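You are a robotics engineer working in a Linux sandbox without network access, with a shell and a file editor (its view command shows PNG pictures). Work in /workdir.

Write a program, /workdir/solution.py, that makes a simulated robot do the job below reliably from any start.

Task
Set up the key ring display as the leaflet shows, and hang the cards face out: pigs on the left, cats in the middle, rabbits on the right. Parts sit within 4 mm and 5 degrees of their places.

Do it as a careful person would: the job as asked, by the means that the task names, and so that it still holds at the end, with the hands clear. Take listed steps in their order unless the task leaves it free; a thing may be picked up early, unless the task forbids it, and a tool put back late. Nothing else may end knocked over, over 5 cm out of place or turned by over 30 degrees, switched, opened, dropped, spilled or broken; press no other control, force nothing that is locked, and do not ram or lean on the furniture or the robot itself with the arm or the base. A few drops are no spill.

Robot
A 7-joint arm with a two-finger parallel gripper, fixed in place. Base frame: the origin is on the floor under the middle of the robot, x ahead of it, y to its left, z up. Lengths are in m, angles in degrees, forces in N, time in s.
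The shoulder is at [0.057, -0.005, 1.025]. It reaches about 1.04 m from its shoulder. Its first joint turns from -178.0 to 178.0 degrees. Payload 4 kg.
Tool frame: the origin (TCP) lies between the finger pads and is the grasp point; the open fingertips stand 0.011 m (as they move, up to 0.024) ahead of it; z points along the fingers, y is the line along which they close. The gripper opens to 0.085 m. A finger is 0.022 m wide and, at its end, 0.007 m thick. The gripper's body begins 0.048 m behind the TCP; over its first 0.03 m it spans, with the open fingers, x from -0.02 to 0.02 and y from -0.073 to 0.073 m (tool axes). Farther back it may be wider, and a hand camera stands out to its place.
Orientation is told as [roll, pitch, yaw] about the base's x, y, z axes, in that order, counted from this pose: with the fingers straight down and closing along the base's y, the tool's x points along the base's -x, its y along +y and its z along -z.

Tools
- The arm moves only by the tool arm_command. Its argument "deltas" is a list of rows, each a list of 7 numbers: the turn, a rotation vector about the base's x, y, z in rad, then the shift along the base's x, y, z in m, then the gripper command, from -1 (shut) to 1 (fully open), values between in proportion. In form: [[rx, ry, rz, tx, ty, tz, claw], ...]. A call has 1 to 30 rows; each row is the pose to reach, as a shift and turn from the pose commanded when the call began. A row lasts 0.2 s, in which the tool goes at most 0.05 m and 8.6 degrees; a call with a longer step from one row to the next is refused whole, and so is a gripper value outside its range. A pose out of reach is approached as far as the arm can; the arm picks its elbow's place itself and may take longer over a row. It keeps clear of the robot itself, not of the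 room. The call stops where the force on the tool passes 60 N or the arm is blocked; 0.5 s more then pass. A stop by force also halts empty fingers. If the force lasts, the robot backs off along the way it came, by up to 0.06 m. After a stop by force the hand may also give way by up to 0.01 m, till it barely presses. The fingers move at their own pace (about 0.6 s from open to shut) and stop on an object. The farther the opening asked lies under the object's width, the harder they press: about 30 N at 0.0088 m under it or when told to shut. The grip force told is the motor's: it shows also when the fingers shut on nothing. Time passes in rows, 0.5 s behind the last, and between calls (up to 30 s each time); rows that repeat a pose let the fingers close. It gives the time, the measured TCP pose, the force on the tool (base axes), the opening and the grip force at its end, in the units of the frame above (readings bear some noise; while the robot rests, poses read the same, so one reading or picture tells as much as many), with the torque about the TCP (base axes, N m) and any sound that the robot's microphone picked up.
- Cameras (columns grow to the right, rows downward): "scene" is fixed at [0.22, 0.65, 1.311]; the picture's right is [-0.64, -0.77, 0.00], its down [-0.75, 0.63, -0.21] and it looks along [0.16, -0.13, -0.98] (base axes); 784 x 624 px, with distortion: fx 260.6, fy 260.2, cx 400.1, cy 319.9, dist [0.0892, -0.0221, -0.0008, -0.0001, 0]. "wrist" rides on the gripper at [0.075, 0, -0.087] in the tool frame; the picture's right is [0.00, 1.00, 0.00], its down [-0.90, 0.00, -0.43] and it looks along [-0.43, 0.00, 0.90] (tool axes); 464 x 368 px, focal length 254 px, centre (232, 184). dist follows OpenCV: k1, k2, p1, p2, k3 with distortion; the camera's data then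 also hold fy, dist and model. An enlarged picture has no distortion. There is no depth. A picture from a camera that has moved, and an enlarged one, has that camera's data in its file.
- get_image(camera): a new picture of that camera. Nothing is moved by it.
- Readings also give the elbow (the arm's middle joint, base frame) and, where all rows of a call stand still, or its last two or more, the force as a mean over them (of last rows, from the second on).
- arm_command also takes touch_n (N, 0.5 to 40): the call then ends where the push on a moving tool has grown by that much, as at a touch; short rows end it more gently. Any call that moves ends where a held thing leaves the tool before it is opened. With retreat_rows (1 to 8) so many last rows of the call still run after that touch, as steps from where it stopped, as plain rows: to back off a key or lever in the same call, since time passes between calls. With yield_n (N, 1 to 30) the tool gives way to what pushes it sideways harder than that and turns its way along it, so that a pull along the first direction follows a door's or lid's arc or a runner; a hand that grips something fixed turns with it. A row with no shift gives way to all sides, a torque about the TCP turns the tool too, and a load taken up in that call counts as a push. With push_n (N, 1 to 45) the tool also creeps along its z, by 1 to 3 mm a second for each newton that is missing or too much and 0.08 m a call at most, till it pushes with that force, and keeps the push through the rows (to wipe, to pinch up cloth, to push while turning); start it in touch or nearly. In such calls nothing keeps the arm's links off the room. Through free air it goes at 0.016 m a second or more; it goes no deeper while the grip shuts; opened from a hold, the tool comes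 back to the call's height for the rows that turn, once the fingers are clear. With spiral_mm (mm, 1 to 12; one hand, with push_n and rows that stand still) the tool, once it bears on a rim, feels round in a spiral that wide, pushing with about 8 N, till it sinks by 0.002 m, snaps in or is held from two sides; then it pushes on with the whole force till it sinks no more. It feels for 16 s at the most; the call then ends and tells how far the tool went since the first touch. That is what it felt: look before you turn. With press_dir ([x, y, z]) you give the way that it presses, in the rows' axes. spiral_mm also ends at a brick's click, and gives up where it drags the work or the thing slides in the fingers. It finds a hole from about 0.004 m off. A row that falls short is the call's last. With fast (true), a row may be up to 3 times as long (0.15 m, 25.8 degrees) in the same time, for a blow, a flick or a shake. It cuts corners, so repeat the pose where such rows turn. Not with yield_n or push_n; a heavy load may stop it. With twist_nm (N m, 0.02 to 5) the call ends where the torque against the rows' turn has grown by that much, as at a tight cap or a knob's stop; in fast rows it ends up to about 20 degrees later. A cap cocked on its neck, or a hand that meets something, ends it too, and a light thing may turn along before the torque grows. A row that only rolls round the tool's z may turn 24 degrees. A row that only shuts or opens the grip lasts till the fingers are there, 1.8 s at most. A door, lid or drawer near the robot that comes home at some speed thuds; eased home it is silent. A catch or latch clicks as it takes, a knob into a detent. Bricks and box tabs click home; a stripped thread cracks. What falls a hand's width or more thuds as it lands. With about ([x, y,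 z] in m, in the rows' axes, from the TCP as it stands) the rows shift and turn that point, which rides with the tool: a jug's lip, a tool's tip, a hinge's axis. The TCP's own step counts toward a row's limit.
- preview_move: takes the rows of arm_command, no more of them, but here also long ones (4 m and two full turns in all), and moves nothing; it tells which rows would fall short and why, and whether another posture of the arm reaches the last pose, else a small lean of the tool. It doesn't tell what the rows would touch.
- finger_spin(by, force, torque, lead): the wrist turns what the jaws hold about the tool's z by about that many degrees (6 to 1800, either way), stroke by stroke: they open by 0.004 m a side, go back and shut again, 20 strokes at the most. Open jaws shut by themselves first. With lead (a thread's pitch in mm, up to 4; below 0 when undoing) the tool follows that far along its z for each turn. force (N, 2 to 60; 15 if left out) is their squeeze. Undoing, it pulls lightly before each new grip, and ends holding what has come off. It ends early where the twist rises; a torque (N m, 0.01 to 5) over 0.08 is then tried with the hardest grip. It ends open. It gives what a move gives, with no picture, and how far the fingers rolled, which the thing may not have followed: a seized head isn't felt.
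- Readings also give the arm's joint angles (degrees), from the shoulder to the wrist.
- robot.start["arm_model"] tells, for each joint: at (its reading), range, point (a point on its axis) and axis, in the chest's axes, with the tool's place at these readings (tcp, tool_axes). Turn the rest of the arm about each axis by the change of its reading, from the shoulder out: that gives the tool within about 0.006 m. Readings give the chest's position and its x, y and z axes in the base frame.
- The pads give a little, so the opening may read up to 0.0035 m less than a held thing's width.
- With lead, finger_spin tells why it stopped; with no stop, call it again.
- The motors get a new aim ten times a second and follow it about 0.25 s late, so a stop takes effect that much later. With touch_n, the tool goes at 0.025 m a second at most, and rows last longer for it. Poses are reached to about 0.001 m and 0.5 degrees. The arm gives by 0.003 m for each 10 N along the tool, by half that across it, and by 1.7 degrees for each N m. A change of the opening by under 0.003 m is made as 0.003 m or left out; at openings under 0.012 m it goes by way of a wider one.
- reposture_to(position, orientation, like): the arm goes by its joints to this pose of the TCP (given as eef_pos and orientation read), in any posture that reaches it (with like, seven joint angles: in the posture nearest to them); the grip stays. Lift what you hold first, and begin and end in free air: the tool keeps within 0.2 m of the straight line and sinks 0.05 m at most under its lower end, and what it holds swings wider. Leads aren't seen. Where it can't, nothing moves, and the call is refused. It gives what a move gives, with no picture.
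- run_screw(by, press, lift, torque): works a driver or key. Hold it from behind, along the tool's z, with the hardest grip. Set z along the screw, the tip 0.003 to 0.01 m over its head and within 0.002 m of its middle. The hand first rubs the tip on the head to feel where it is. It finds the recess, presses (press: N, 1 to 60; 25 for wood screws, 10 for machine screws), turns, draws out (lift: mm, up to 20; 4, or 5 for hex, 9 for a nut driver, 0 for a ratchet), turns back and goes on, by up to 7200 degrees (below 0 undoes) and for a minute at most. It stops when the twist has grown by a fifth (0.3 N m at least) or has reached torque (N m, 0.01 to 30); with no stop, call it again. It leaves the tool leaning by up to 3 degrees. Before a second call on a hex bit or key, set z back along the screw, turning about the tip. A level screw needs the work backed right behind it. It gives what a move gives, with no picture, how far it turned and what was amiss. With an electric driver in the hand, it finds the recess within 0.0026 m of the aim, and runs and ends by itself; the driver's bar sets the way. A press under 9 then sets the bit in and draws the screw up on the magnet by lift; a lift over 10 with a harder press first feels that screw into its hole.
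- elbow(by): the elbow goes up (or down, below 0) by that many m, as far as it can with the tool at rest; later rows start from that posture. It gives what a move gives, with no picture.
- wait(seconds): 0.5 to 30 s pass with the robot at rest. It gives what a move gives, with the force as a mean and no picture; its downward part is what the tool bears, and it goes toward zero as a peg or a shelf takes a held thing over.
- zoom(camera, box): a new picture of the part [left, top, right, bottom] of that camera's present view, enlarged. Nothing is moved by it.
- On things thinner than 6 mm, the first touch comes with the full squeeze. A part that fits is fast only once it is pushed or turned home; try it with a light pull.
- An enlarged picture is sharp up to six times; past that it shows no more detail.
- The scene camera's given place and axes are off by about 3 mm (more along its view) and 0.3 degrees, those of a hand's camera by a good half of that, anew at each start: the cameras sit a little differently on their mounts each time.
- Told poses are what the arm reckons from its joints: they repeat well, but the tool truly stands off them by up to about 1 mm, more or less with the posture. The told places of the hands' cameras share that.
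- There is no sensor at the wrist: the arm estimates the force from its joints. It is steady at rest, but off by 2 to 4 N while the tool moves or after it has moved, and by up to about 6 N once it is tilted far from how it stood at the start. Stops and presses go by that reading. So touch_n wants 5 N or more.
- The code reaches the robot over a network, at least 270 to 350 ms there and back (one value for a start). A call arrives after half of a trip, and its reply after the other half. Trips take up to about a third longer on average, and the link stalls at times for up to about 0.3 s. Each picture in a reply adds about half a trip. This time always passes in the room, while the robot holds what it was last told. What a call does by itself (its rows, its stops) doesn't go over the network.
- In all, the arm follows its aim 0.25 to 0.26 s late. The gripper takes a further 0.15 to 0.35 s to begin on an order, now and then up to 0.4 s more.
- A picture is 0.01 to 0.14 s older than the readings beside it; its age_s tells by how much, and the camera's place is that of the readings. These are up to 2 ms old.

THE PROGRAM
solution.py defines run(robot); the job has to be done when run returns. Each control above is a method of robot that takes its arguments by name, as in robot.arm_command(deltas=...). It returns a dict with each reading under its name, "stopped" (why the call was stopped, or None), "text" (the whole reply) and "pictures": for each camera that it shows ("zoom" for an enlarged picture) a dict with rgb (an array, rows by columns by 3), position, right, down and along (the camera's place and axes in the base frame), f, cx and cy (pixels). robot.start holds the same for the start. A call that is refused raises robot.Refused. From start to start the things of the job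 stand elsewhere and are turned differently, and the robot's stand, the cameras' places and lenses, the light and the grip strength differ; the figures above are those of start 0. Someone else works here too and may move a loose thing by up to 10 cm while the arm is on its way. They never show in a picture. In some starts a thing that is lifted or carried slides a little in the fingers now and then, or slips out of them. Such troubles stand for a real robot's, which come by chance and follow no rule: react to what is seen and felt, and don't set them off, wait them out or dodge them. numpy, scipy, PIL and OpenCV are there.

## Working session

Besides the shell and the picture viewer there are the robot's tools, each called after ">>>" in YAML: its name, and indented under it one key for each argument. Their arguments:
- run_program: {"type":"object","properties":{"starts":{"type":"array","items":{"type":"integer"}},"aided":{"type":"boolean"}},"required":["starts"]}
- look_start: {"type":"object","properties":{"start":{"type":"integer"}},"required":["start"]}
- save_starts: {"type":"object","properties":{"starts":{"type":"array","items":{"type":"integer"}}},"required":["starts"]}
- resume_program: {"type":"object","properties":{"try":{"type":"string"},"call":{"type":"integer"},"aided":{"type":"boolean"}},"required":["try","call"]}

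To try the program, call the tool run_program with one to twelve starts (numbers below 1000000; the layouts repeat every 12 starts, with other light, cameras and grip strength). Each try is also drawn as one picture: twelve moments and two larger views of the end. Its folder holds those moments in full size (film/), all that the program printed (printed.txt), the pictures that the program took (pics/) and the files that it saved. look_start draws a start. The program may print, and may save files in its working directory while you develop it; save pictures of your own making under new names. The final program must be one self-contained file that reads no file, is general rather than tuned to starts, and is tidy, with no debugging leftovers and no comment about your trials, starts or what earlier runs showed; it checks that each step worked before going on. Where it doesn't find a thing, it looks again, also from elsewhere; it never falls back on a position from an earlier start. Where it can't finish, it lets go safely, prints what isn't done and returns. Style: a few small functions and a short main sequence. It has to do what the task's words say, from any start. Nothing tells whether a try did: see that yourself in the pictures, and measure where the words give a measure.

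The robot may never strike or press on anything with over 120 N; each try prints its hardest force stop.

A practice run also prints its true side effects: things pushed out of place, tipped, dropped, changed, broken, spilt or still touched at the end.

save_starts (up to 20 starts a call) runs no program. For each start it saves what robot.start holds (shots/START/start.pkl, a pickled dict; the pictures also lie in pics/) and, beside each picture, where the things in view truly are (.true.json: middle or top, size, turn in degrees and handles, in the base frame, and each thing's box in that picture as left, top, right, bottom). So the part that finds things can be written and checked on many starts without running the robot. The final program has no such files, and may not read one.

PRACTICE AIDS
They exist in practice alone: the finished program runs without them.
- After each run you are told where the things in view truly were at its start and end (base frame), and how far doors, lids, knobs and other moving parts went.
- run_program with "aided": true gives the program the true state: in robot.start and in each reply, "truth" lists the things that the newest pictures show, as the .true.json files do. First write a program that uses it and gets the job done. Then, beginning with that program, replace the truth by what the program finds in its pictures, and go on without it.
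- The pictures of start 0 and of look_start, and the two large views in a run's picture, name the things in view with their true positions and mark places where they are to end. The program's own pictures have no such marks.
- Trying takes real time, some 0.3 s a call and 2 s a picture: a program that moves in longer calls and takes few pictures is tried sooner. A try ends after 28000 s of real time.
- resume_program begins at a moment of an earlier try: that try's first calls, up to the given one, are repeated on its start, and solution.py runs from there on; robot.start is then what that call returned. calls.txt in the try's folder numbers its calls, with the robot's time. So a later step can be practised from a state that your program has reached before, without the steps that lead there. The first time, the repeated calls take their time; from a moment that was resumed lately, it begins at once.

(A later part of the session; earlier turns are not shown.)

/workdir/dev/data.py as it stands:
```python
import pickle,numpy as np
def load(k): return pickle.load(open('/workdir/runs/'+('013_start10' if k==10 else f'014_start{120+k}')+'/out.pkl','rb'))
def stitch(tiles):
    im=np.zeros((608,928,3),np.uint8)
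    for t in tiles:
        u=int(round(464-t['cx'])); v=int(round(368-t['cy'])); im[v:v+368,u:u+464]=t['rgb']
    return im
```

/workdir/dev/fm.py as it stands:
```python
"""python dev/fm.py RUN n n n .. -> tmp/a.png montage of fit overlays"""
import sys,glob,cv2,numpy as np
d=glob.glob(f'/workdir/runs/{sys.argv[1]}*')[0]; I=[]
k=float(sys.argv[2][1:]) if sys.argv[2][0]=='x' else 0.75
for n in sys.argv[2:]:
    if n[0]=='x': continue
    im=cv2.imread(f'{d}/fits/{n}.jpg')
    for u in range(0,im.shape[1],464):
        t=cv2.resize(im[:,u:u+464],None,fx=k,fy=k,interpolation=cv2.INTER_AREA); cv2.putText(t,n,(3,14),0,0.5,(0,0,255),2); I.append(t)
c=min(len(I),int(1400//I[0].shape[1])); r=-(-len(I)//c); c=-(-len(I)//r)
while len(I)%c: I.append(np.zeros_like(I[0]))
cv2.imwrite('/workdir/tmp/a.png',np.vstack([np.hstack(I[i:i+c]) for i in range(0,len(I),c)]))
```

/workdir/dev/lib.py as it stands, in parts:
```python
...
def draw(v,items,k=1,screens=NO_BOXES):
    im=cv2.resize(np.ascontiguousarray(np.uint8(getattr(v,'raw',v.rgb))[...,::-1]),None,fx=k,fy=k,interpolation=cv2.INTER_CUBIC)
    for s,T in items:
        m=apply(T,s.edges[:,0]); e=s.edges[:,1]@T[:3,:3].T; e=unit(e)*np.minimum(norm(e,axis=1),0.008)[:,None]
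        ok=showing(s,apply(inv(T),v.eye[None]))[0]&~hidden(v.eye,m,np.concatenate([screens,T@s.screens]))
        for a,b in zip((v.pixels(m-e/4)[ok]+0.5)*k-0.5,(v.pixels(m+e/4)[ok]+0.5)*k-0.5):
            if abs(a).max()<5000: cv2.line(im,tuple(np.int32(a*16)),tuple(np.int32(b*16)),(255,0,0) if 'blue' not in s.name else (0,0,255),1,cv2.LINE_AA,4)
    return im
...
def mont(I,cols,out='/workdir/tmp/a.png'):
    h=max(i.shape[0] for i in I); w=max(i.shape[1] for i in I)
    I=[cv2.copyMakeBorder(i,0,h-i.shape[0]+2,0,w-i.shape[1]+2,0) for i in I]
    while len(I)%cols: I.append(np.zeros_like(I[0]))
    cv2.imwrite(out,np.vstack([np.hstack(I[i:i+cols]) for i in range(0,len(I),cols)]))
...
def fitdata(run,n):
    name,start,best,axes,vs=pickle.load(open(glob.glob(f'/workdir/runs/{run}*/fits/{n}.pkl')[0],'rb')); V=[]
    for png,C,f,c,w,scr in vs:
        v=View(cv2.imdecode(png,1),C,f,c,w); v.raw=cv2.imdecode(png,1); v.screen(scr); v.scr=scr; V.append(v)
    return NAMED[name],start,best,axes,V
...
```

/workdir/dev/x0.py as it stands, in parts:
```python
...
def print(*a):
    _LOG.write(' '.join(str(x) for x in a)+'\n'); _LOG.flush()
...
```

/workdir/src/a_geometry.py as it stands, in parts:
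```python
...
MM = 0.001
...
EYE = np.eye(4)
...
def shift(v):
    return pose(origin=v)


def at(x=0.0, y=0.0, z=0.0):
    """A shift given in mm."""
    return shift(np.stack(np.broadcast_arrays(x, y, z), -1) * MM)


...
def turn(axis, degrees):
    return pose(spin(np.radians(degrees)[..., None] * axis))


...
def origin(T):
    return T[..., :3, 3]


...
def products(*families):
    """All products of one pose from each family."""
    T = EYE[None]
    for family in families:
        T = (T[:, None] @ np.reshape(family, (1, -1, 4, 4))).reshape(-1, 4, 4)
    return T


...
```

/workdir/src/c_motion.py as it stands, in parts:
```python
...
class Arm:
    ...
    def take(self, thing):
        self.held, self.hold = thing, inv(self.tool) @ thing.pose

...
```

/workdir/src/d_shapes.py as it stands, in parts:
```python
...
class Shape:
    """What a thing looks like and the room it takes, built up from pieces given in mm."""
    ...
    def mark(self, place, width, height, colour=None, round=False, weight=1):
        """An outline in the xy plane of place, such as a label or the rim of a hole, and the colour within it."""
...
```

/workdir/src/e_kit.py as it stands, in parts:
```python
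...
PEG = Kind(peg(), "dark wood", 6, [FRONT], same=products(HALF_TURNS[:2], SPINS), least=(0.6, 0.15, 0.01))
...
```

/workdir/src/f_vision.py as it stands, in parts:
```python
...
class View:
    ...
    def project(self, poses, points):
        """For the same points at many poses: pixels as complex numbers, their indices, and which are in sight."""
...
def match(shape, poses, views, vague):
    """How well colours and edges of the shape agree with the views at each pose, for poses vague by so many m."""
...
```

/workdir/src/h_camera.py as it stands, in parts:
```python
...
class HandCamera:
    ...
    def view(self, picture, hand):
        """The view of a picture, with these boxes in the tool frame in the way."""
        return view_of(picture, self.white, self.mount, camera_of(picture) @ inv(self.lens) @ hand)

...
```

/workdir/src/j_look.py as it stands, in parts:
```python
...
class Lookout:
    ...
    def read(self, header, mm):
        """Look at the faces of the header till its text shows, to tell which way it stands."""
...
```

```bash
cd /workdir && cat src/c_motion.py src/h_camera.py
```

```text
# ---------------------------------------------------------------- moving the arm

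FLIP = np.diag([-1.0, 1, -1])
NO_BOXES = np.zeros((0, 4, 4))
STAND = np.array([box((-160, 130), (-100, 210), (600, 750)), box((10, 110), 100, (750, 1000)),
                  box((-100, -25), (135, 205), (750, 1500)), at(-30, 200, 1520) @ turn(Z, 45) @ box(100, 230, 90)])


def between(first, last, degrees=4):
    """Postures along the straight way in joint space."""
    return np.linspace(first, last, int(np.abs(last - first).max() / degrees) + 2)


def swings_wide(first, last):
    """Whether the tool strays too far from the straight line for one reposture."""
    way = origin(links(between(first, last))[2])
    aside = norm(way - np.linspace(way[0], way[-1], len(way)), axis=1).max()
    return aside > 0.12 or way[:, 2].min() < min(way[0, 2], way[-1, 2]) - 0.03


class Arm:
    """The robot with its last readings, the opening asked of its fingers, and what it holds at which pose in the tool."""

    def __init__(self, robot):
        self.robot, self.asked, self.gripped, self.held, self.hold = robot, OPEN, 0, None, EYE
        self.note(robot.start)

    def take(self, thing):
        self.held, self.hold = thing, inv(self.tool) @ thing.pose

    def boxes(self):
        """The hand and what it holds, in the tool frame."""
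        return np.concatenate([hand_boxes(self.width), self.hold @ self.held.kind.shape.boxes if self.held else NO_BOXES])

    def screens(self):
        """What of the hand and its load hides things from its camera, in the tool frame."""
        return np.concatenate([hand_screens(self.width), self.hold @ self.held.kind.shape.screens if self.held else NO_BOXES])

    def note(self, reply):
        rotation = Rotation.from_euler("xyz", reply["orientation"], degrees=True).as_matrix()
        self.tool, self.joints = pose(rotation @ FLIP, reply["eef_pos"]), np.array(reply["joint angles"])
        self.width, self.force, self.reply = reply["width"], np.array(reply["force"]), reply
        if self.held:
            self.held.pose = self.tool @ self.hold
            if self.width < self.gripped - 3.5 * MM:
                self.held.lost, self.held = True, None
                raise Trouble("a thing slipped out of the fingers")
        return reply["stopped"]

    def rows(self, steps, **options):
        claw = float(np.clip(2 * self.asked / OPEN - 1, -1, 1))
        return self.note(self.robot.arm_command(deltas=[[*map(float, step), claw] for step in steps], **options))

    def fingers(self, opening):
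        self.asked = opening
        self.rows(np.zeros((4, 6)))

    def follow(self, poses, **options):
        """Go through these poses, one a row. Gives the reason if the move was stopped."""
        last = self.tool
        for first in range(0, len(poses), 30):
            part = poses[first:first + 30]
            stopped, last = self.rows(step_between(last, part), **options), part[-1]
            if stopped:
                return stopped

    def line(self, goal, pace=0.025, **options):
        return self.follow(straight(self.tool, goal, pace), **options)

    def go(self, goal, pace=0.025):
        """Go straight through free air, and make sure of having arrived."""
        for _ in range(2):
            if self.line(goal, pace):
                raise Trouble("the arm met something")
            distance, angle = apart(self.tool, goal)
            if distance < 1.5 * MM and angle < 1:
                return
        if distance > 3 * MM or angle > 2:
            raise Trouble("the arm fell short of a pose")

    def feel(self, goal, way, pace, force=6):
        """Come to the goal along a direction, unless something is in the way: a touch that is felt twice in the
        same spot. Gives whether the way was free."""
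        left = np.inf
        for _ in range(5):
            before, left = left, (origin(goal) - origin(self.tool)) @ way
            if before - left < MM or before < np.inf and left < 3 * MM:
                break
            if not self.follow(straight(shift(-left * way) @ goal, goal, pace), touch_n=force):
                return True
            pace = min(pace, 2 * MM)
        return False

    def room(self, joints, obstacles):
        """How far hand, load and arm stay from the obstacles in each of these postures. The posture in which both
        shoulder and wrist are stretched straight counts as an obstacle too."""
        bodies = np.concatenate([links(joints)[2][:, None] @ self.boxes(), arm_boxes(joints)], 1)
        return np.minimum(clearance(bodies, np.concatenate([obstacles, STAND])), np.hypot(joints[:, 1], joints[:, 5]) * MM)

    def stops(self, goal, obstacles):
        """Free postures round the way to a goal, those with the least detour first."""
        stops = self.joints + np.clip(rng.uniform(-0.3, 1.3, (300, 1)), 0, 1) * (goal - self.joints)
        stops += rng.normal(size=(300, 7)) * rng.uniform(3, 35, (300, 1)) * [0.5, 0.7, 0.5, 0.7, 0.7, 0.7, 0.7]
        stops = stops[(np.abs(stops) < JOINT_LIMITS).all(1) & (stops[:, 3] > 10)]
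        stops = stops[self.room(stops, obstacles) > 0.025]
        low = np.maximum(SHOULDER[2] - origin(links(stops)[2])[:, 2], 0)
        return stops[np.argsort(norm(stops - self.joints, axis=1) + norm(stops - goal, axis=1) + 300 * low)]

    def route(self, goal, obstacles):
        """Postures from here to the goal with free straight ways between them, or None."""
        here, there = self.room(np.array([self.joints, goal]), obstacles)
        needed = min(0.025, here, there) - 3 * MM

        def joined(ways, stop):
            """The first of these ways, or one that ends near the stop, led on to the stop; None if none is free."""
            near = sorted(ways[1:], key=lambda way: norm(way[-1] - stop) + 15 * len(way))
            return next((way + [stop] for way in ways[:1] + near[:2]
                         if self.room(between(way[-1], stop), obstacles).min() >= needed), None)

        leaving, arriving = [[self.joints]], [[goal]]
        if there < 5 * MM or joined(leaving, goal):
            return [goal] if there >= 5 * MM else None
        for _ in range(3):
            for stop in self.stops(goal, obstacles)[::2]:
                out, back = joined(leaving, stop), joined(arriving, stop)
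                if out and back:
                    return out[1:] + back[-2::-1]
                leaving, arriving = leaving + [out] * bool(out), arriving + [back] * bool(back)

    def reposture(self, joints, splits=3):
        """Go by the joints, in halves where the way is too curved for one go."""
        if not (splits and swings_wide(self.joints, joints)):
            tool = links(joints)[2]
            with warnings.catch_warnings():
                warnings.simplefilter("ignore")
                angles = Rotation.from_matrix(tool[:3, :3] @ FLIP).as_euler("xyz", degrees=True)
            try:
                if self.note(self.robot.reposture_to(position=origin(tool).tolist(), orientation=angles.tolist(),
                                                     like=joints.tolist())):
                    raise Trouble("the arm met something on its way")
                return True
            except self.robot.Refused:
                splits = min(splits, 2)
        return splits and self.reposture((self.joints + joints) / 2, splits - 1) and self.reposture(joints, splits - 1)

    def reach(self, goal, obstacles, then=()):
        """Go round the obstacles to a pose, in a posture from which straight moves reach the poses in then.
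        Gives whether there is a way."""
        (joints,), (cost,) = efforts(np.array([[goal, *then]]))
        cost += 0.004 * np.abs(joints - self.joints).max(1)
        cost += 100 * np.maximum(0.02 - clearance(arm_boxes(joints), np.concatenate([obstacles, STAND])), 0)
        for best in np.argsort(cost)[:min(5, np.isfinite(cost).sum())]:
            stops = self.route(reaching(goal, joints[best]), obstacles)
            if stops and all(self.reposture(stop) for stop in stops):
                return True
        return False

    def travel(self, goal, obstacles, then=()):
        if not self.reach(goal, obstacles, then):
            raise Trouble("the arm found no way")


# ---------------------------------------------------------------- the cameras

def camera_of(picture):
    return facing(picture["along"], picture["right"], picture["position"])


def white_of(images):
    """The tones of white, from pictures that mostly show the wooden bench."""
    samples = np.concatenate([tones(rgb)[::4, ::4].reshape(-1, 3) for rgb in images])
    return np.median(samples, 0) + WHITE_FROM_BENCH


def view_of(picture, white, mount=EYE, hand=NO_BOXES):
    centre = np.array([picture["cx"], picture["cy"]]) - 0.5
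    return View(picture["rgb"], camera_of(picture) @ mount, picture["f"], centre, white, hand)


def board_frame(picture):
    """The frame of the kit's board, from its three pale holders in a picture of the scene camera."""
    lens = np.array([[picture["f"], 0, picture["cx"]], [0, picture.get("fy", picture["f"]), picture["cy"]], [0, 0, 1]])
    rgb = cv2.undistort(picture["rgb"], lens, np.array(picture.get("dist", np.zeros(5))))
    middle = rgb[len(rgb) // 4:-len(rgb) // 4, rgb.shape[1] // 3:-rgb.shape[1] // 3]
    view = view_of(dict(picture, rgb=rgb), white_of([middle]))
    holders = Kind(joined(*[(kind.shape, T) for kind, T in PACKING.items()]), "bright wood", 1, [EYE],
                   least=(0.25, 0.25, 0.05))
    rays = patches(view, holders.colour, 15, lambda rays: rays[:, 2] < 0, 20000)
    tops = view.eye + rays * ((BENCH_HEIGHT + 0.02 - view.eye[2]) / rays[:, 2:]) - 0.02 * Z
    poses = shift(tops) @ turn(Z, rng.uniform(0, 360, len(rays))) @ inv(rng.choice(list(PACKING.values()), len(rays)))
    away = origin(poses) - SHOULDER
    poses = poses[((unit(away) * poses[:, :3, 1]).sum(1) > 0.7) & (norm(away, axis=1) < 0.9)][:3000]
    if len(poses):
        poses = best_few(poses, match(holders.shape, poses, [view], 0.015), 8)
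        found = fit(holders, poses, [view], leeway(0.1, 4, 20, 6))
        if found is not None:
            return level(found)
    raise Trouble("the kit is not to be seen")


def pads():
    """The grey strips on the sides of the open fingers, in the tool frame."""
    shape, tip = Shape("pads", 1.5), fingertip(OPEN) / MM - 3.3
    for s in (-1, 1):
        for y in (44 * s, 49.1 * s):
            shape.line([(11, y, tip - 32), (11, y, tip - 2)], X)
        shape.line([(11, 42.5 * s, tip), (11, 48.6 * s, tip)], X, weight=3)
        shape.face(np.array([11, 46.5 * s, tip - 16]) * MM, Y * 2 * MM, Z * 15 * MM, "grey")
    return Kind(shape, "grey", 1, [])


class HandCamera:
    """The wrist camera: its told place on the tool, the error of its mount, and its white."""

    def __init__(self, arm):
        picture = arm.robot.start["pictures"]["wrist"]
        self.arm, self.lens, self.mount, self.white = arm, inv(arm.tool) @ camera_of(picture), EYE, None
        self.f, self.centre = picture["f"], np.array([picture["cx"], picture["cy"]])
        self.size = np.array(picture["rgb"].shape[1::-1])

    def pixels(self, tool, points):
        local = apply(inv(tool @ self.lens @ self.mount), points)
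        return local[:, :2] / np.maximum(local[:, 2:], 0.01) * self.f + self.centre

    def zoom(self, corner, size):
        frame = [int(value) for value in (*corner, *(corner + size))]
        return self.arm.robot.zoom(camera="wrist", box=frame)["pictures"]["zoom"]

    def view(self, picture, hand):
        """The view of a picture, with these boxes in the tool frame in the way."""
        return view_of(picture, self.white, self.mount, camera_of(picture) @ inv(self.lens) @ hand)

    def close_up(self, points, screens):
        """An enlarged view of these points."""
        pixels = np.clip(self.pixels(self.arm.tool, points), 0, self.size)
        share = np.clip(((np.ptp(pixels, axis=0) + 24) / self.size).max(), 1 / 6, 1)
        size = np.round(self.size * share)
        corner = np.clip((pixels.min(0) + pixels.max(0) - size) // 2, 0, self.size - size)
        view = self.view(self.zoom(corner, size), hand_screens(self.arm.width))
        view.screen(screens)
        return view

    def wide_picture(self):
        """The picture at twice its sharpness, put together from four enlarged ones."""
        (width, height), half = self.size, self.size // 2
        corners = [np.array([u, v]) for u in (0, half[0]) for v in (0, height // 3)]
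        tiles = [self.zoom(corner, half) for corner in corners]
        total = np.zeros((height + height // 3 * 2, 2 * width, 4), np.float32)
        ramp = np.minimum(np.arange(height) + 1, height - np.arange(height))[:, None, None]
        for (u, v), tile in zip(corners, tiles):
            total[2 * v:2 * v + height, 2 * u:2 * u + width] += np.dstack([tile["rgb"], np.ones((height, width))]) * ramp
        return dict(tiles[0], rgb=total[..., :3] / total[..., 3:])

    def calibrate(self, white):
        """Note the white, and find the error of the mount from where the open fingers show."""
        tool, strips, size = self.arm.tool, pads(), self.size // 4
        middles = self.pixels(tool, apply(tool, np.array([[0.011, y, -0.008] for y in (-0.046, 0.046)])))
        views = [view_of(self.zoom(middle - size / 2, size), white) for middle in middles.round()]
        found = fit(strips, [tool] * 4, views, leeway(0.01, 0.01, 3, 3))
        if found is None:
            raise Trouble("the fingers don't show in the hand's camera")
        self.white, self.mount = white, shift(-origin(inv(tool) @ found) @ self.lens[:3, :3])

    def aimed(self, target, way, distance, across):
        """The tool pose from which the camera looks along way at a target, with across to the picture's right."""
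        return facing(way, across, target - distance * unit(way)) @ inv(self.lens)

    def sight(self, tool, points, areas, screens):
        """How well the camera would see a surface, given by points and normals times areas, from this tool pose."""
        eye, pixels = origin(tool @ self.lens), self.pixels(tool, points)
        seen = (np.abs(pixels - self.size / 2) < self.size / 2 - 8).all(1) & ~hidden(eye, points, screens)
        facing_eye = np.maximum((unit(eye - points) * areas).sum(1), 0) / norm(areas, axis=1).sum()
        return seen @ (facing_eye * np.minimum(0.2 / norm(eye - points, axis=1), 1) ** 0.5)
```

```bash
cd /workdir && cat runs/051_start5/log.txt | cut -c1-220; cat tmp/rf.py; cat dev/lib.py | head -60
```

```text
688 1s start low [577.7 577.7 578.4] [86, 86, 85] cards [569.2 572 573.5] up [579.1 578.4 578.4] pan [599.6] [599.6]
691 8s fit#1 plinth [0.81 0.64] [-0.5 0.1 -0.6] [-2.8 2.1 0.8] ERR [-3.4 -1 -1.2]
692 9s fit#2 peg [0.7 1] [1.3 -1.7 0.8] [-1.2 -1.6 -0.1] ERR [-2.6 -2.3 -0.6]
692 9s fit#3 peg [0.7 1] [7.4 -8.3 -7.7] [0.7 -0.9 0.4] ERR [-2.5 -2.7 -0.1]
692 9s fit#4 peg [0.83 0.93] [11.9 -22.2 7.5] [-4.1 -4.3 -1.2] ERR [-2.7 0.1 -0.8]
692 9s peg at [-1.9 -14.7 22.1]
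695 15s gripped low [577.7 577.7 578.4] [85, 86, 85] cards [569.2 572 572.8] up [579.1 578.4 578.4] pan [600.3] [599.6]
695 15s None
697 22s raised low [579.8 579.8 579.8] [76, 84, 84] cards [572 573.5 575.6] up [584.1 583.4 582.7] pan [601.7] [603.9]
697 22s None
698 24s fit#5 plinth [0.49 0.66] [-0.5 1.1 -0.2] [-0.3 -0.4 -1.9] ERR [-3.7 -0.7 -3.3]
698 24s fit#6 plinth [0.63 0.66] [0.7 2.6 -0.6] [0.9 1.7 5.2] ERR [-3.7 -0.6 3.4]
698 24s fit#7 plinth [0.61 0.66] [-0.6 2.4 0.3] [2.7 -6.5 8.5] ERR [-4 -0.8 2.7]
699 26s pushed low [579.8 579.8 579.8] [76, 84, 84] cards [572 574.2 575.6] up [584.1 583.4 582.7] pan [601.7] [603.9]
699 26s None
702 33s left low [575.6 577 577.7] [89, 86, 86] cards [572 571.3 572.8] up [579.1 579.1 578.4] pan [599.6] [599.6]
702 33s None
705 37s fit#8 plinth [0.7 0.6] [-0.1 0.2 0.3] [-3.6 -1.8 -4.5] ERR [-1.8 -1.8 1.3]
705 37s fit#9 plinth [0.72 0.62] [0.2 -0.1 1.3] [-2 -7.1 -2.6] ERR [-1.8 -2.2 1.3]
705 38s fit#10 plinth [0.76 0.62] [0.6 0.6 1.6] [3.2 -7.8 -8.1] ERR [-2.4 -1 -0.6]
706 39s fit#11 peg [0.84 1] [0.9 -0.7 0.9] [-1.1 0 -0.3] ERR [-2.3 -1.5 2.1]
706 39s peg at [-0.4 -6 26.4]
709 44s gripped low [575.6 577 577.7] [89, 85, 86] cards [571.3 572 572.8] up [579.1 579.1 578.4] pan [599.6] [599.6]
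709 44s None
711 50s raised low [575.6 577.7 577.7] [89, 78, 86] cards [571.3 573.5 572.8] up [579.8 579.1 579.1] pan [599.6] [600.3]
711 50s None
712 51s fit#12 plinth [0.65 0.47] [0.3 0.5 0.1] [-0.1 1 -1.9] ERR [-2.3 -0.9 -0.5]
712 51s fit#13 plinth [0.65 0.46] [0 0.9 0.5] [0.5 2.8 -1.3] ERR [-2.4 -1.2 -0.7]
712 51s fit#14 plinth [0.65 0.46] [1.4 1 0.5] [-10.4 -0.8 -1.7] ERR [-2.6 -1.2 -0.7]
714 54s fit#15 plinth [0.69 0.58] [0.2 0.6 0] [-0.5 0.5 -0.4] ERR [-2.2 -0.7 -0.9]
714 54s fit#16 plinth [0.69 0.58] [0.7 0.5 0.1] [-3.4 0.9 0.4] ERR [-2 -0.7 -0.8]
714 54s fit#17 plinth [0.67 0.56] [1.3 1.7 -4.7] [4.7 -1.6 -2.4] ERR [-2.2 -0.6 -1.5]
714 54s push left 1.2 yield 0.6
715 57s pushed low [575.6 579.8 577.7] [90, 78, 86] cards [571.3 575.6 572.8] up [579.8 579.1 579.8] pan [599.6] [600.3]
715 57s None
718 62s left low [575.6 579.1 577.7] [90, 84, 86] cards [571.3 574.9 572.8] up [579.8 579.1 579.1] pan [599.6] [600.3]
718 62s None
721 65s fit#18 plinth [0.74 0.71] [0.7 0.4 0.2] [-1.5 0.9 1.3] ERR [-3 -0.6 0.4]
721 65s fit#19 plinth [0.74 0.71] [1.1 -0.2 -0.9] [-2 2.1 1.8] ERR [-3.1 -0.7 0.5]
721 65s fit#20 plinth [0.74 0.72] [-1.3 0.3 -0.8] [-0.1 0.9 -2.9] ERR [-3.2 -0.6 0.5]
722 66s fit#21 peg [0.83 0.96] [0.4 -0.4 -1.6] [-1.5 0.6 -0.1] ERR [-2.7 -0.8 0.4]
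722 66s peg at [-2.2 -5.5 26.3]
725 71s gripped low [574.9 579.1 577.7] [91, 84, 86] cards [571.3 574.2 573.5] up [579.8 579.1 579.1] pan [599.6] [599.6]
725 71s None
727 76s raised low [574.9 579.1 578.4] [91, 84, 80] cards [571.3 574.2 574.9] up [579.8 579.1 579.8] pan [599.6] [600.3]
727 76s None
728 77s fit#22 plinth [0.69 0.73] [0.6 0.1 -0.3] [-0.1 1.4 0.4] ERR [-2.9 0 0]
728 77s fit#23 plinth [0.69 0.73] [0.3 0.4 1.2] [-2.6 0.3 -0.3] ERR [-3 0 0.1]
728 77s fit#24 plinth [0.69 0.73] [-1.2 0.1 0.9] [2.2 1.1 -2.4] ERR [-3 -0.1 0.1]
730 79s fit#25 plinth [0.7 0.75] [0.6 -0.1 0] [0.3 0.8 0.4] ERR [-2.4 0.2 -0.2]
730 79s fit#26 plinth [0.7 0.74] [0.2 -0.9 -0.3] [1.3 -1.5 -0.9] ERR [-2.3 0.4 -0.3]
730 79s fit#27 plinth [0.68 0.72] [0.7 -0.4 -1.3] [0 1.5 -2.3] ERR [-1.5 0.6 -0.6]
730 79s push left 0.7 yield 0.1
731 82s pushed low [574.2 579.1 579.1] [92, 84, 79] cards [571.3 574.2 575.6] up [579.8 579.1 579.8] pan [599.6] [600.3]
731 82s None
734 86s left low [574.2 579.1 579.1] [92, 84, 84] cards [571.3 574.2 574.9] up [579.8 579.1 579.8] pan [599.6] [600.3]
734 86s None
734 86s END t 1300.2
exec(open('/workdir/dev/lib.py').read())
import re
FR=state('030',434).bench.frame[:3,:3]
def vec(s): return np.array(s.split(),float)
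for run in sys.argv[2:]:
  prev=None; L=open(glob.glob(f'/workdir/runs/{run}*/log.txt')[0]).read().split('\n')
  for l in L:
    m=re.match(r'(\d+) \d+s fit#(\d+) ([a-z ]+) \[([^\]]*)\] \[([^\]]*)\] \[([^\]]*)\] ERR \[([^\]]*)\]',l)
    if not m or m[1]==prev or sys.argv[1] not in m[3]: 
        if m: prev=m[1]
        continue
    prev=m[1]; kind,start,best,axes,V=fitdata(run,int(m[2]))
    if not np.allclose(axes,np.eye(3)): continue
    mid=lambda T: origin(T @ (at(y=-6.3) if kind in CARDS else EYE))
    truth=mid(best)-FR@vec(m[7])*MM; out=[]
    for i in range(4):
        th=Thing(kind,start); LOGS.clear()
        try: refit(th,V,1.2); out.append(((mid(th.pose)-truth)@FR/MM).round(1))
        except Trouble as e: out.append(e)
    print(run,m[2],m[3],len(V),'start',((mid(start)-truth)@FR/MM).round(1),'old',vec(m[7]),m[4],'new',*out,LOGS[0][1][:2] if LOGS else '')
import sys,glob,json,pickle,time
sys.path.insert(0,'/workdir/dev')
for f in sorted(glob.glob('/workdir/src/*.py')): exec(compile(open(f).read(),f,'exec'))
np.set_printoptions(linewidth=200,suppress=True,precision=2)
def fileview(f,white=np.float32([-0.02,-0.01,4.9]),corr=EYE):
    j=json.load(open(f[:-4]+'.json')); return picview(dict(j,rgb=cv2.imread(f)[...,::-1]),white,corr)
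def picview(j,white=np.float32([-0.02,-0.01,4.9]),corr=EYE):
    C=facing(j['along'],j['right'],j['position'])@corr
    v=View(j['rgb'],C,j['f'],np.array([j['cx'],j['cy']])-0.5,white); v.raw=j['rgb']; return v
def draw(v,items,k=1,screens=NO_BOXES):
    im=cv2.resize(np.ascontiguousarray(np.uint8(getattr(v,'raw',v.rgb))[...,::-1]),None,fx=k,fy=k,interpolation=cv2.INTER_CUBIC)
    for s,T in items:
        m=apply(T,s.edges[:,0]); e=s.edges[:,1]@T[:3,:3].T; e=unit(e)*np.minimum(norm(e,axis=1),0.008)[:,None]
        ok=showing(s,apply(inv(T),v.eye[None]))[0]&~hidden(v.eye,m,np.concatenate([screens,T@s.screens]))
        for a,b in zip((v.pixels(m-e/4)[ok]+0.5)*k-0.5,(v.pixels(m+e/4)[ok]+0.5)*k-0.5):
            if abs(a).max()<5000: cv2.line(im,tuple(np.int32(a*16)),tuple(np.int32(b*16)),(255,0,0) if 'blue' not in s.name else (0,0,255),1,cv2.LINE_AA,4)
    return im
def rect(v,T,xr,yr,n=460):
    """plane z=0 of T, mm ranges, with ticks"""
    s=max(xr[1]-xr[0],yr[1]-yr[0])/n
    x,y=np.meshgrid(xr[0]+s*np.arange(n),yr[1]-s*np.arange(n))
    p=v.pixels(apply(T,np.stack([x,y,0*x],-1).reshape(-1,3)*MM)).reshape(n,n,2)
    im=cv2.remap(np.ascontiguousarray(v.raw[...,::-1]),np.float32(p),None,cv2.INTER_CUBIC)
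    g=[t for t in (2,5,10,20,50) if t/s>=36][0]
    for t in np.arange(-400,400,g):
        u=int(round((t-xr[0])/s)); w=int(round((yr[1]-t)/s))
        if 0<=u<n: im[::3,u]=(255,0,0); cv2.putText(im,str(t),(u+1,10),0,0.35,(255,255,0),1)
        if 0<=w<n: im[w,::3]=(255,0,0); cv2.putText(im,str(t),(1,w-1),0,0.35,(255,255,0),1)
    return im
def mont(I,cols,out='/workdir/tmp/a.png'):
    h=max(i.shape[0] for i in I); w=max(i.shape[1] for i in I)
    I=[cv2.copyMakeBorder(i,0,h-i.shape[0]+2,0,w-i.shape[1]+2,0) for i in I]
    while len(I)%cols: I.append(np.zeros_like(I[0]))
    cv2.imwrite(out,np.vstack([np.hstack(I[i:i+cols]) for i in range(0,len(I),cols)]))
from data import load,stitch
def toolof(r): return pose(Rotation.from_euler("xyz", r["orientation"], degrees=True).as_matrix()@FLIP,r['eef_pos'])
def pads_(width,a=1.5,b=6.6,c=3.3):
    s=Shape('pads',1.5); w=width/2/MM; tip=fingertip(width)/MM-c
    for g in (-1,1):
        s.line([(11,g*(w+a),tip-32),(11,g*(w+a),tip-2)],X).line([(11,g*w,tip),(11,g*(w+b-0.5),tip)],X,weight=3).line([(11,g*(w+b),tip-2),(11,g*(w+b),tip-32)],X)
        s.face(np.array([11,g*(w+4),tip-16])*MM,Y*2*MM,Z*15*MM,'grey')
    return s
def calib(o,**k):
    tl=[t for ts,r in o['survey'] for t in ts[::2]]; white=np.float32(np.median(np.concatenate([tones(t['rgb'])[::4,::4].reshape(-1,3) for t in tl]),0)+WHITE_FROM_BENCH)
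    ts,r=o['fing'][0]; T=toolof(r); V=[picview(t,white) for t in ts]; s=pads_(r['width'],**k); sp=leeway(0.01,0.01,3,3)
    P=climb(s,np.array([T]*3),V,sp); P=P[0][P[1].argmax()]; P=refine(s,P,T,V,sp)
    return white,shift(-origin(inv(T)@P)@LENS[:3,:3])
LOGS=[]
LENS = facing([-0.43, 0, 0.903], Y, [0.075, 0, -0.087])
def FITLOG(kind,start,best,views,shares,ok,axes): LOGS.append((kind and kind.shape.name,shares,ok))
NAMED={q.shape.name:q for q in [LEAFLET,PLINTH,HEADER,*CARDS,FINIAL,PANEL,POST,PEG,*PACKING]}
def benchof(k):
    th,F=pickle.load(open(f'/workdir/tmp/bench{k}.pkl','rb')); B=Bench(F); B.things=[Thing(NAMED[n],P) for n,P in th]; return B
def LOG(*a): LOGS.append(a)
def stitched(tiles,white,corr):
    im=np.float32(tiles[0]['rgb']); W=np.zeros((608,928,3),np.float32); N=np.zeros((608,928,1),np.float32)
    ramp=np.minimum(np.minimum(np.arange(368)+1,368-np.arange(368)),120)[:,None,None]
    for t in tiles:
        u=int(round(464-t['cx'])); v=int(round(368-t['cy'])); W[v:v+368,u:u+464]+=t['rgb']*ramp; N[v:v+368,u:u+464]+=ramp
    return picview(dict(tiles[0],rgb=W/N),white,corr)
```

```bash
cd /workdir && sed -n 60,100p dev/lib.py; python dev/fm.py 051 2 4 11 21 1 10
```

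```text
    return picview(dict(tiles[0],rgb=W/N),white,corr)
def survey_views(o):
    white,corr=calib(o); V=[]
    for tiles,r in o['survey']:
        v=stitched(tiles,white,corr); v.screen(toolof(r)@hand_boxes(0.085)[:7]); V.append(v)
    return V
def plan_view(B,extra=[]):
    im=np.full((230,400,3),255,np.uint8)
    def px(p): q=apply(inv(B.frame),p)[:,:2]/MM; return np.int32(np.stack([q[:,0]*0.38+200,140-q[:,1]*0.38],1))
    col={'pink':(180,120,255),'yellow':(0,200,255),'blue':(255,120,0),'green':(0,160,0),'white':(0,0,0),'red wood':(40,70,160)}
    for b,c in [(B.frame@BOARD,(200,200,200))]+[(b,col.get(t.kind.colour,(120,170,190))) for t in B.things for b in t.boxes]+extra:
        cv2.polylines(im,[cv2.convexHull(px(apply(b,CORNERS)))],True,c,1)
    P=B.one(PLINTH).pose; cv2.line(im,*px(apply(P,np.array([[-.08,-.052,0],[.08,-.052,0]]))).tolist(),(0,0,255),2)
    return im
class FakeArm(Arm):
    def __init__(self): pass
def state(run,call):
    st=pickle.load(open(glob.glob(f'/workdir/runs/{run}*/state/{call}.pkl')[0],'rb')); arm=FakeArm()
    e=Lookout.__new__(Lookout); e.arm,e.surveys=arm,1; e.camera=HandCamera.__new__(HandCamera); vars(e.camera).update(st['cam'],arm=arm)
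    e.bench=b=Bench(st['frame']); b.things=[Thing(NAMED[n],P) for n,P in st['things']]; b.placed={STEPS[s]:b.things[t] for s,t in st['placed'].items()}
    arm.asked,arm.hold,arm.held=st['asked'],st['hold'],None if st['held'] is None else b.things[st['held']]
    arm.joints,arm.tool,arm.width=st['joints'],st['tool'],st['armwidth']; h=Handler(e); h.width=st['width']; return h
def fitdata(run,n):
    name,start,best,axes,vs=pickle.load(open(glob.glob(f'/workdir/runs/{run}*/fits/{n}.pkl')[0],'rb')); V=[]
    for png,C,f,c,w,scr in vs:
        v=View(cv2.imdecode(png,1),C,f,c,w); v.raw=cv2.imdecode(png,1); v.screen(scr); v.scr=scr; V.append(v)
    return NAMED[name],start,best,axes,V
def bf(B,T): L=inv(B.frame)@T; return '%s x%s z%s'%((origin(L)/MM).round(1),L[:3,0],L[:3,2])
def same_cam(v,ref,xr,yr):
    """v resampled into ref's intrinsics (same camera pose assumed), cropped"""
    x,y=np.meshgrid(np.arange(*xr),np.arange(*yr)); p=(np.stack([x,y],-1)-ref.centre)/ref.f*v.f+v.centre
    return cv2.remap(np.ascontiguousarray(v.raw[...,::-1]),np.float32(p),None,cv2.INTER_CUBIC)
def toolat(run,call):
    import re
    for l in open(glob.glob(f'/workdir/runs/{run}*/moves.txt')[0]):
        if l.split()[0]==str(call):
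            a=[np.array(x.split(),float) for x in re.findall(r'\[([^\]]*)\]',l.split(' q ')[0])]
            return toolof(dict(eef_pos=a[-2]*MM,orientation=a[-1]))
```

View /workdir/tmp/a.png

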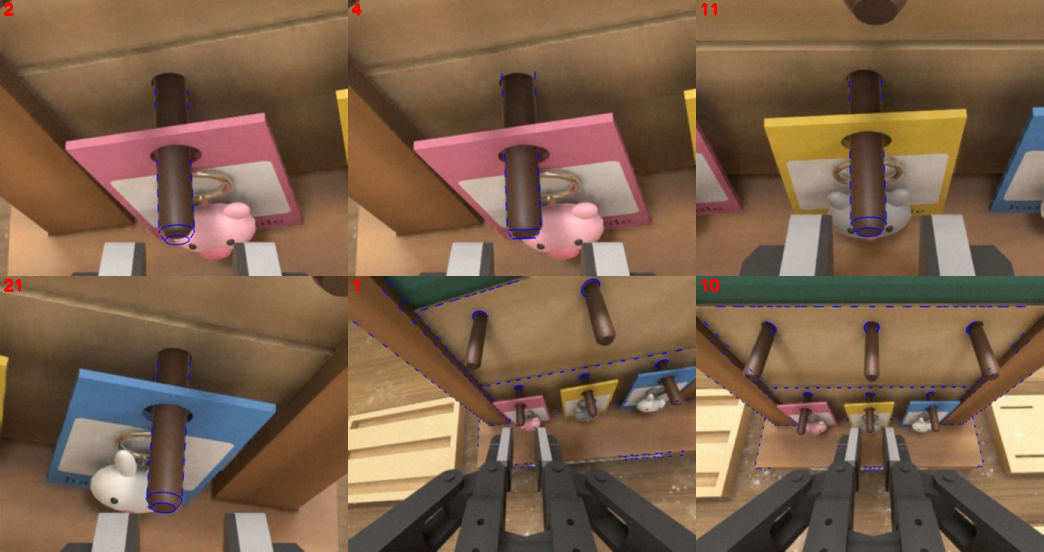

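```bash
cd /workdir && cat src/d_shapes.py | sed -n 1,107p | grep -n "def \|\"\"\"" ; cat > tmp/pg.py <<'E'
exec(open('/workdir/dev/lib.py').read())
out, sag, aside = np.reshape(np.meshgrid(np.arange(0, 7, 0.25), (5, 6, 7), np.arange(-5, 5.1, 1)), (3, -1))
L = at(y=-0.4, z=-13) @ turn(X, sag + 1.5 * out) @ turn(Y, aside) @ at(z=13 + out)
I=[]
for run,n in [('051',2),('051',11),('051',21)]:
    kind,start,best,axes,V=fitdata(run,n)
    # start = place.pose @ at(y=-2,z=1) @ turn(X,7)
    P=start@inv(at(y=-2, z=1) @ turn(X, 7))
    print(P[:3,1].round(2), P[:3,2].round(2))
    for dz in (0,):
      for vague in (0.3,0.5,1):
        s=match(PEG.shape,P@L,V,vague*MM); k=s.argmax(); print(n,vague,out[k],sag[k],aside[k],s[k], [round(s[out==o].max(),2) for o in np.arange(0,6,0.5)])
    hole=Shape('h',3).mark(EYE,8.7,8.9,'dark',round=True)
    I.append(draw(V[0],[(PEG.shape,P@L[k]),(hole,P@at(z=-13)@turn(X,12))],1.5))
mont(I,3)
E
export OMP_NUM_THREADS=1 OPENBLAS_NUM_THREADS=1; python tmp/pg.py
```

```text
4:    """What a thing looks like and the room it takes, built up from pieces given in mm."""
6:    def __init__(self, name, grain):
14:    def edge(self, first, last, left, right, rounded=False, weight=1):
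20:    def paint(self, middles, areas, colour):
24:    def face(self, middle, u, v, colour, weight=1):
25:        """Paint the rectangle middle +- u +- v, which faces along u x v."""
30:    def solid(self, *boxes, screen=True):
34:    def screened(self, *boxes):
38:    def bare(self, region):
39:        """Take the paint off within a box."""
44:    def block(self, body, colour, ends=1):
45:        """A box, whose short edges count ends times."""
55:    def line(self, points, normal, weight=1):
61:    def mark(self, place, width, height, colour=None, round=False, weight=1):
62:        """An outline in the xy plane of place, such as a label or the rim of a hole, and the colour within it."""
72:    def turned(self, profile, colour, rounded=False):
73:        """A body turned about z; its profile lists radius and height from the bottom up."""
77:        def around(point, degrees):
94:def joined(*pieces):
95:    """One shape out of (shape, pose) pairs."""
[0.15 0.15 0.98] [-0.69 -0.69  0.21]
2 0.3 5.25 7.0 -1.0 0.9297851195319893 [np.float64(0.75), np.float64(0.68), np.float64(0.67), np.float64(0.78), np.float64(0.74), np.float64(0.76), np.float64(0.86), np.float64(0.87), np.float64(0.85), np.float64(0.87), np.float64(0.88), np.float64(0.9)]
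2 0.5 5.25 7.0 -1.0 0.9297851195319893 [np.float64(0.75), np.float64(0.68), np.float64(0.67), np.float64(0.78), np.float64(0.74), np.float64(0.76), np.float64(0.86), np.float64(0.87), np.float64(0.85), np.float64(0.87), np.float64(0.88), np.float64(0.9)]
2 1 5.25 5.0 0.0 0.9150912468899577 [np.float64(0.66), np.float64(0.62), np.float64(0.61), np.float64(0.64), np.float64(0.63), np.float64(0.72), np.float64(0.76), np.float64(0.82), np.float64(0.86), np.float64(0.84), np.float64(0.88), np.float64(0.88)]
[0.15 0.15 0.98] [-0.69 -0.7   0.21]
11 0.3 4.5 6.0 -1.0 0.8233536152099074 [np.float64(0.63), np.float64(0.65), np.float64(0.75), np.float64(0.77), np.float64(0.79), np.float64(0.77), np.float64(0.79), np.float64(0.77), np.float64(0.76), np.float64(0.82), np.float64(0.79), np.float64(0.78)]
11 0.5 5.25 5.0 -1.0 0.8273718874161816 [np.float64(0.61), np.float64(0.64), np.float64(0.75), np.float64(0.75), np.float64(0.79), np.float64(0.81), np.float64(0.82), np.float64(0.79), np.float64(0.81), np.float64(0.81), np.float64(0.82), np.float64(0.82)]
11 1 5.0 7.0 -1.0 0.8156309709650271 [np.float64(0.51), np.float64(0.56), np.float64(0.64), np.float64(0.66), np.float64(0.74), np.float64(0.78), np.float64(0.79), np.float64(0.8), np.float64(0.79), np.float64(0.77), np.float64(0.82), np.float64(0.81)]
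[0.15 0.15 0.98] [-0.68 -0.7   0.21]
21 0.3 6.0 7.0 -2.0 0.8874064781230262 [np.float64(0.63), np.float64(0.67), np.float64(0.77), np.float64(0.84), np.float64(0.76), np.float64(0.74), np.float64(0.79), np.float64(0.79), np.float64(0.72), np.float64(0.81), np.float64(0.86), np.float64(0.88)]
21 0.5 6.0 7.0 -2.0 0.8874064781230262 [np.float64(0.63), np.float64(0.67), np.float64(0.77), np.float64(0.84), np.float64(0.76), np.float64(0.74), np.float64(0.79), np.float64(0.79), np.float64(0.72), np.float64(0.81), np.float64(0.86), np.float64(0.88)]
21 1 5.5 6.0 -2.0 0.8979923520630937 [np.float64(0.59), np.float64(0.68), np.float64(0.75), np.float64(0.76), np.float64(0.75), np.float64(0.74), np.float64(0.75), np.float64(0.76), np.float64(0.78), np.float64(0.82), np.float64(0.89), np.float64(0.9)]
```

View /workdir/tmp/a.png

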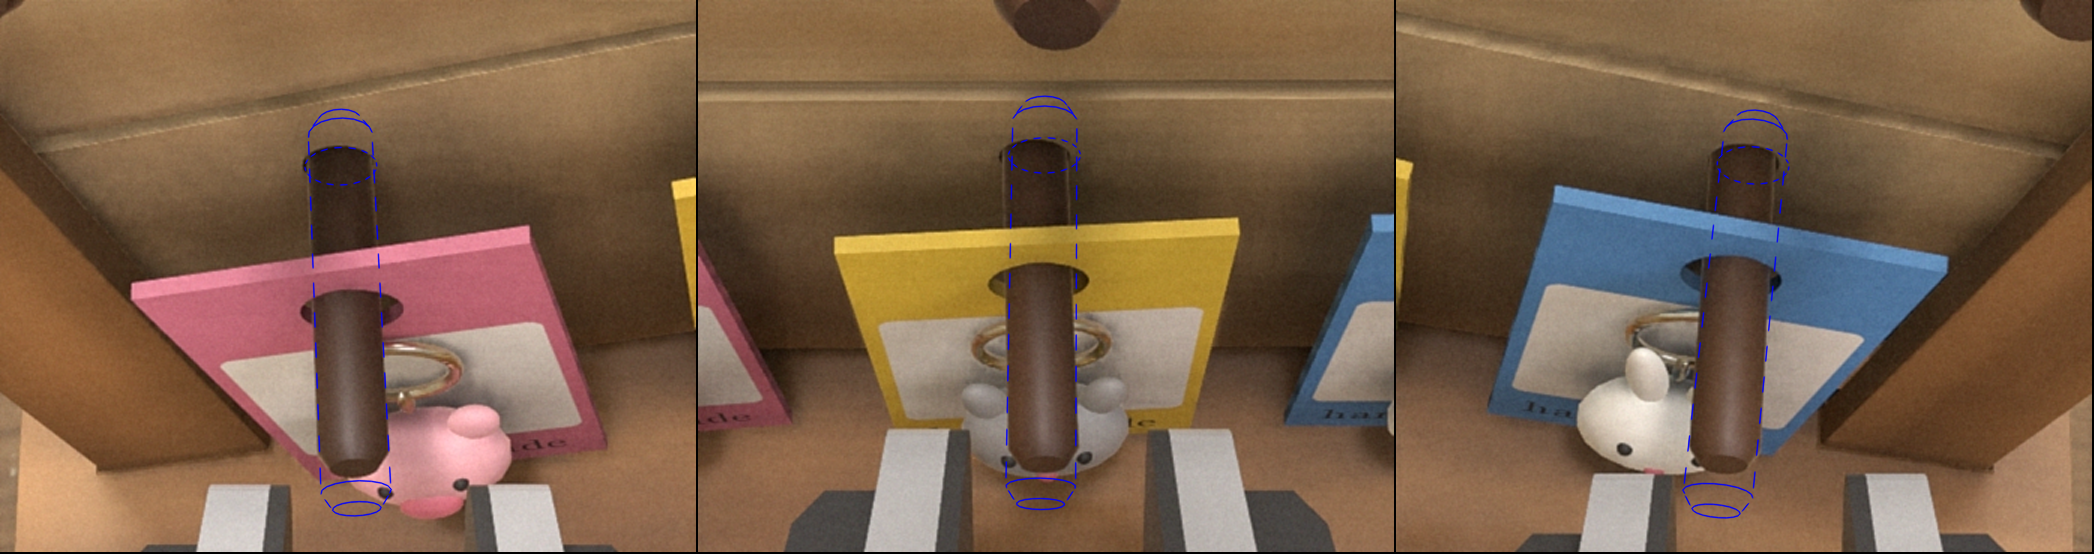

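```bash
cd /workdir && cat > tmp/pg.py <<'E'
exec(open('/workdir/dev/lib.py').read())
def darkest(view, poses, outline, outward):
    """Of these poses, the one at which the view is darkest just inside an outline against just outside it."""
    inside, outside = (view.features[2].take(view.project(poses, (outline + s * outward) * MM)[1]) for s in (-0.7, 0.7))
    return poses[np.minimum(outside - inside, 0.6).sum(1).argmax()]
def peg_at(view, place):
    arc = origin(turn(Z, np.arange(0.0, 181, 15)) @ shift(X))
    mouths = place @ at(z=-13) @ turn(X, 12) @ products(at(x=np.arange(-2.5, 2.6, 0.25)), at(y=np.arange(-3, 3.1, 0.25)))
    mouth = darkest(view, mouths, 4.4 * arc, arc)
    out, aside = np.meshgrid(np.arange(-1, 7, 0.2), np.arange(-6, 6.1, 0.5))
    pegs = mouth @ at(y=-0.4) @ turn(X, 1.5 * out.ravel() - 6) @ turn(Y, aside.ravel()) @ at(z=13 + out.ravel())
    ends = [((x, -2.4, 25), Z) for x in (-1.5, -0.5, 0.5, 1.5)] + [((3.94 * s, 0, z), s * X) for s in (-1, 1) for z in (13, 17, 21)]
    return mouth, darkest(view, pegs, *np.swapaxes(ends, 0, 1))
I=[]
for run,n in [('051',2),('051',11),('051',21)]:
    kind,start,best,axes,V=fitdata(run,n)
    P=start@inv(at(y=-2, z=1) @ turn(X, 7))
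    m,p=peg_at(V[0],P)
    print(n,(origin(inv(P@at(z=-13))@m)/MM).round(2),(origin(inv(m@turn(X,-12))@p@at(z=25))/MM).round(2))
    hole=Shape('h',3).mark(EYE,8.7,8.9,'dark',round=True)
    I.append(draw(V[0],[(PEG.shape,p),(hole,m)],1)[60:330,130:330])
mont(I,3)
E
export OMP_NUM_THREADS=1 OPENBLAS_NUM_THREADS=1; python tmp/pg.py
```

```text
2 [-0.75  0.49  0.1 ] [ 1.72 -5.94 38.89]
11 [-1.75 -0.49 -0.1 ] [ 2.06 -5.94 38.87]
21 [-0.75  0.24  0.05] [-1.74 -6.41 39.22]
```

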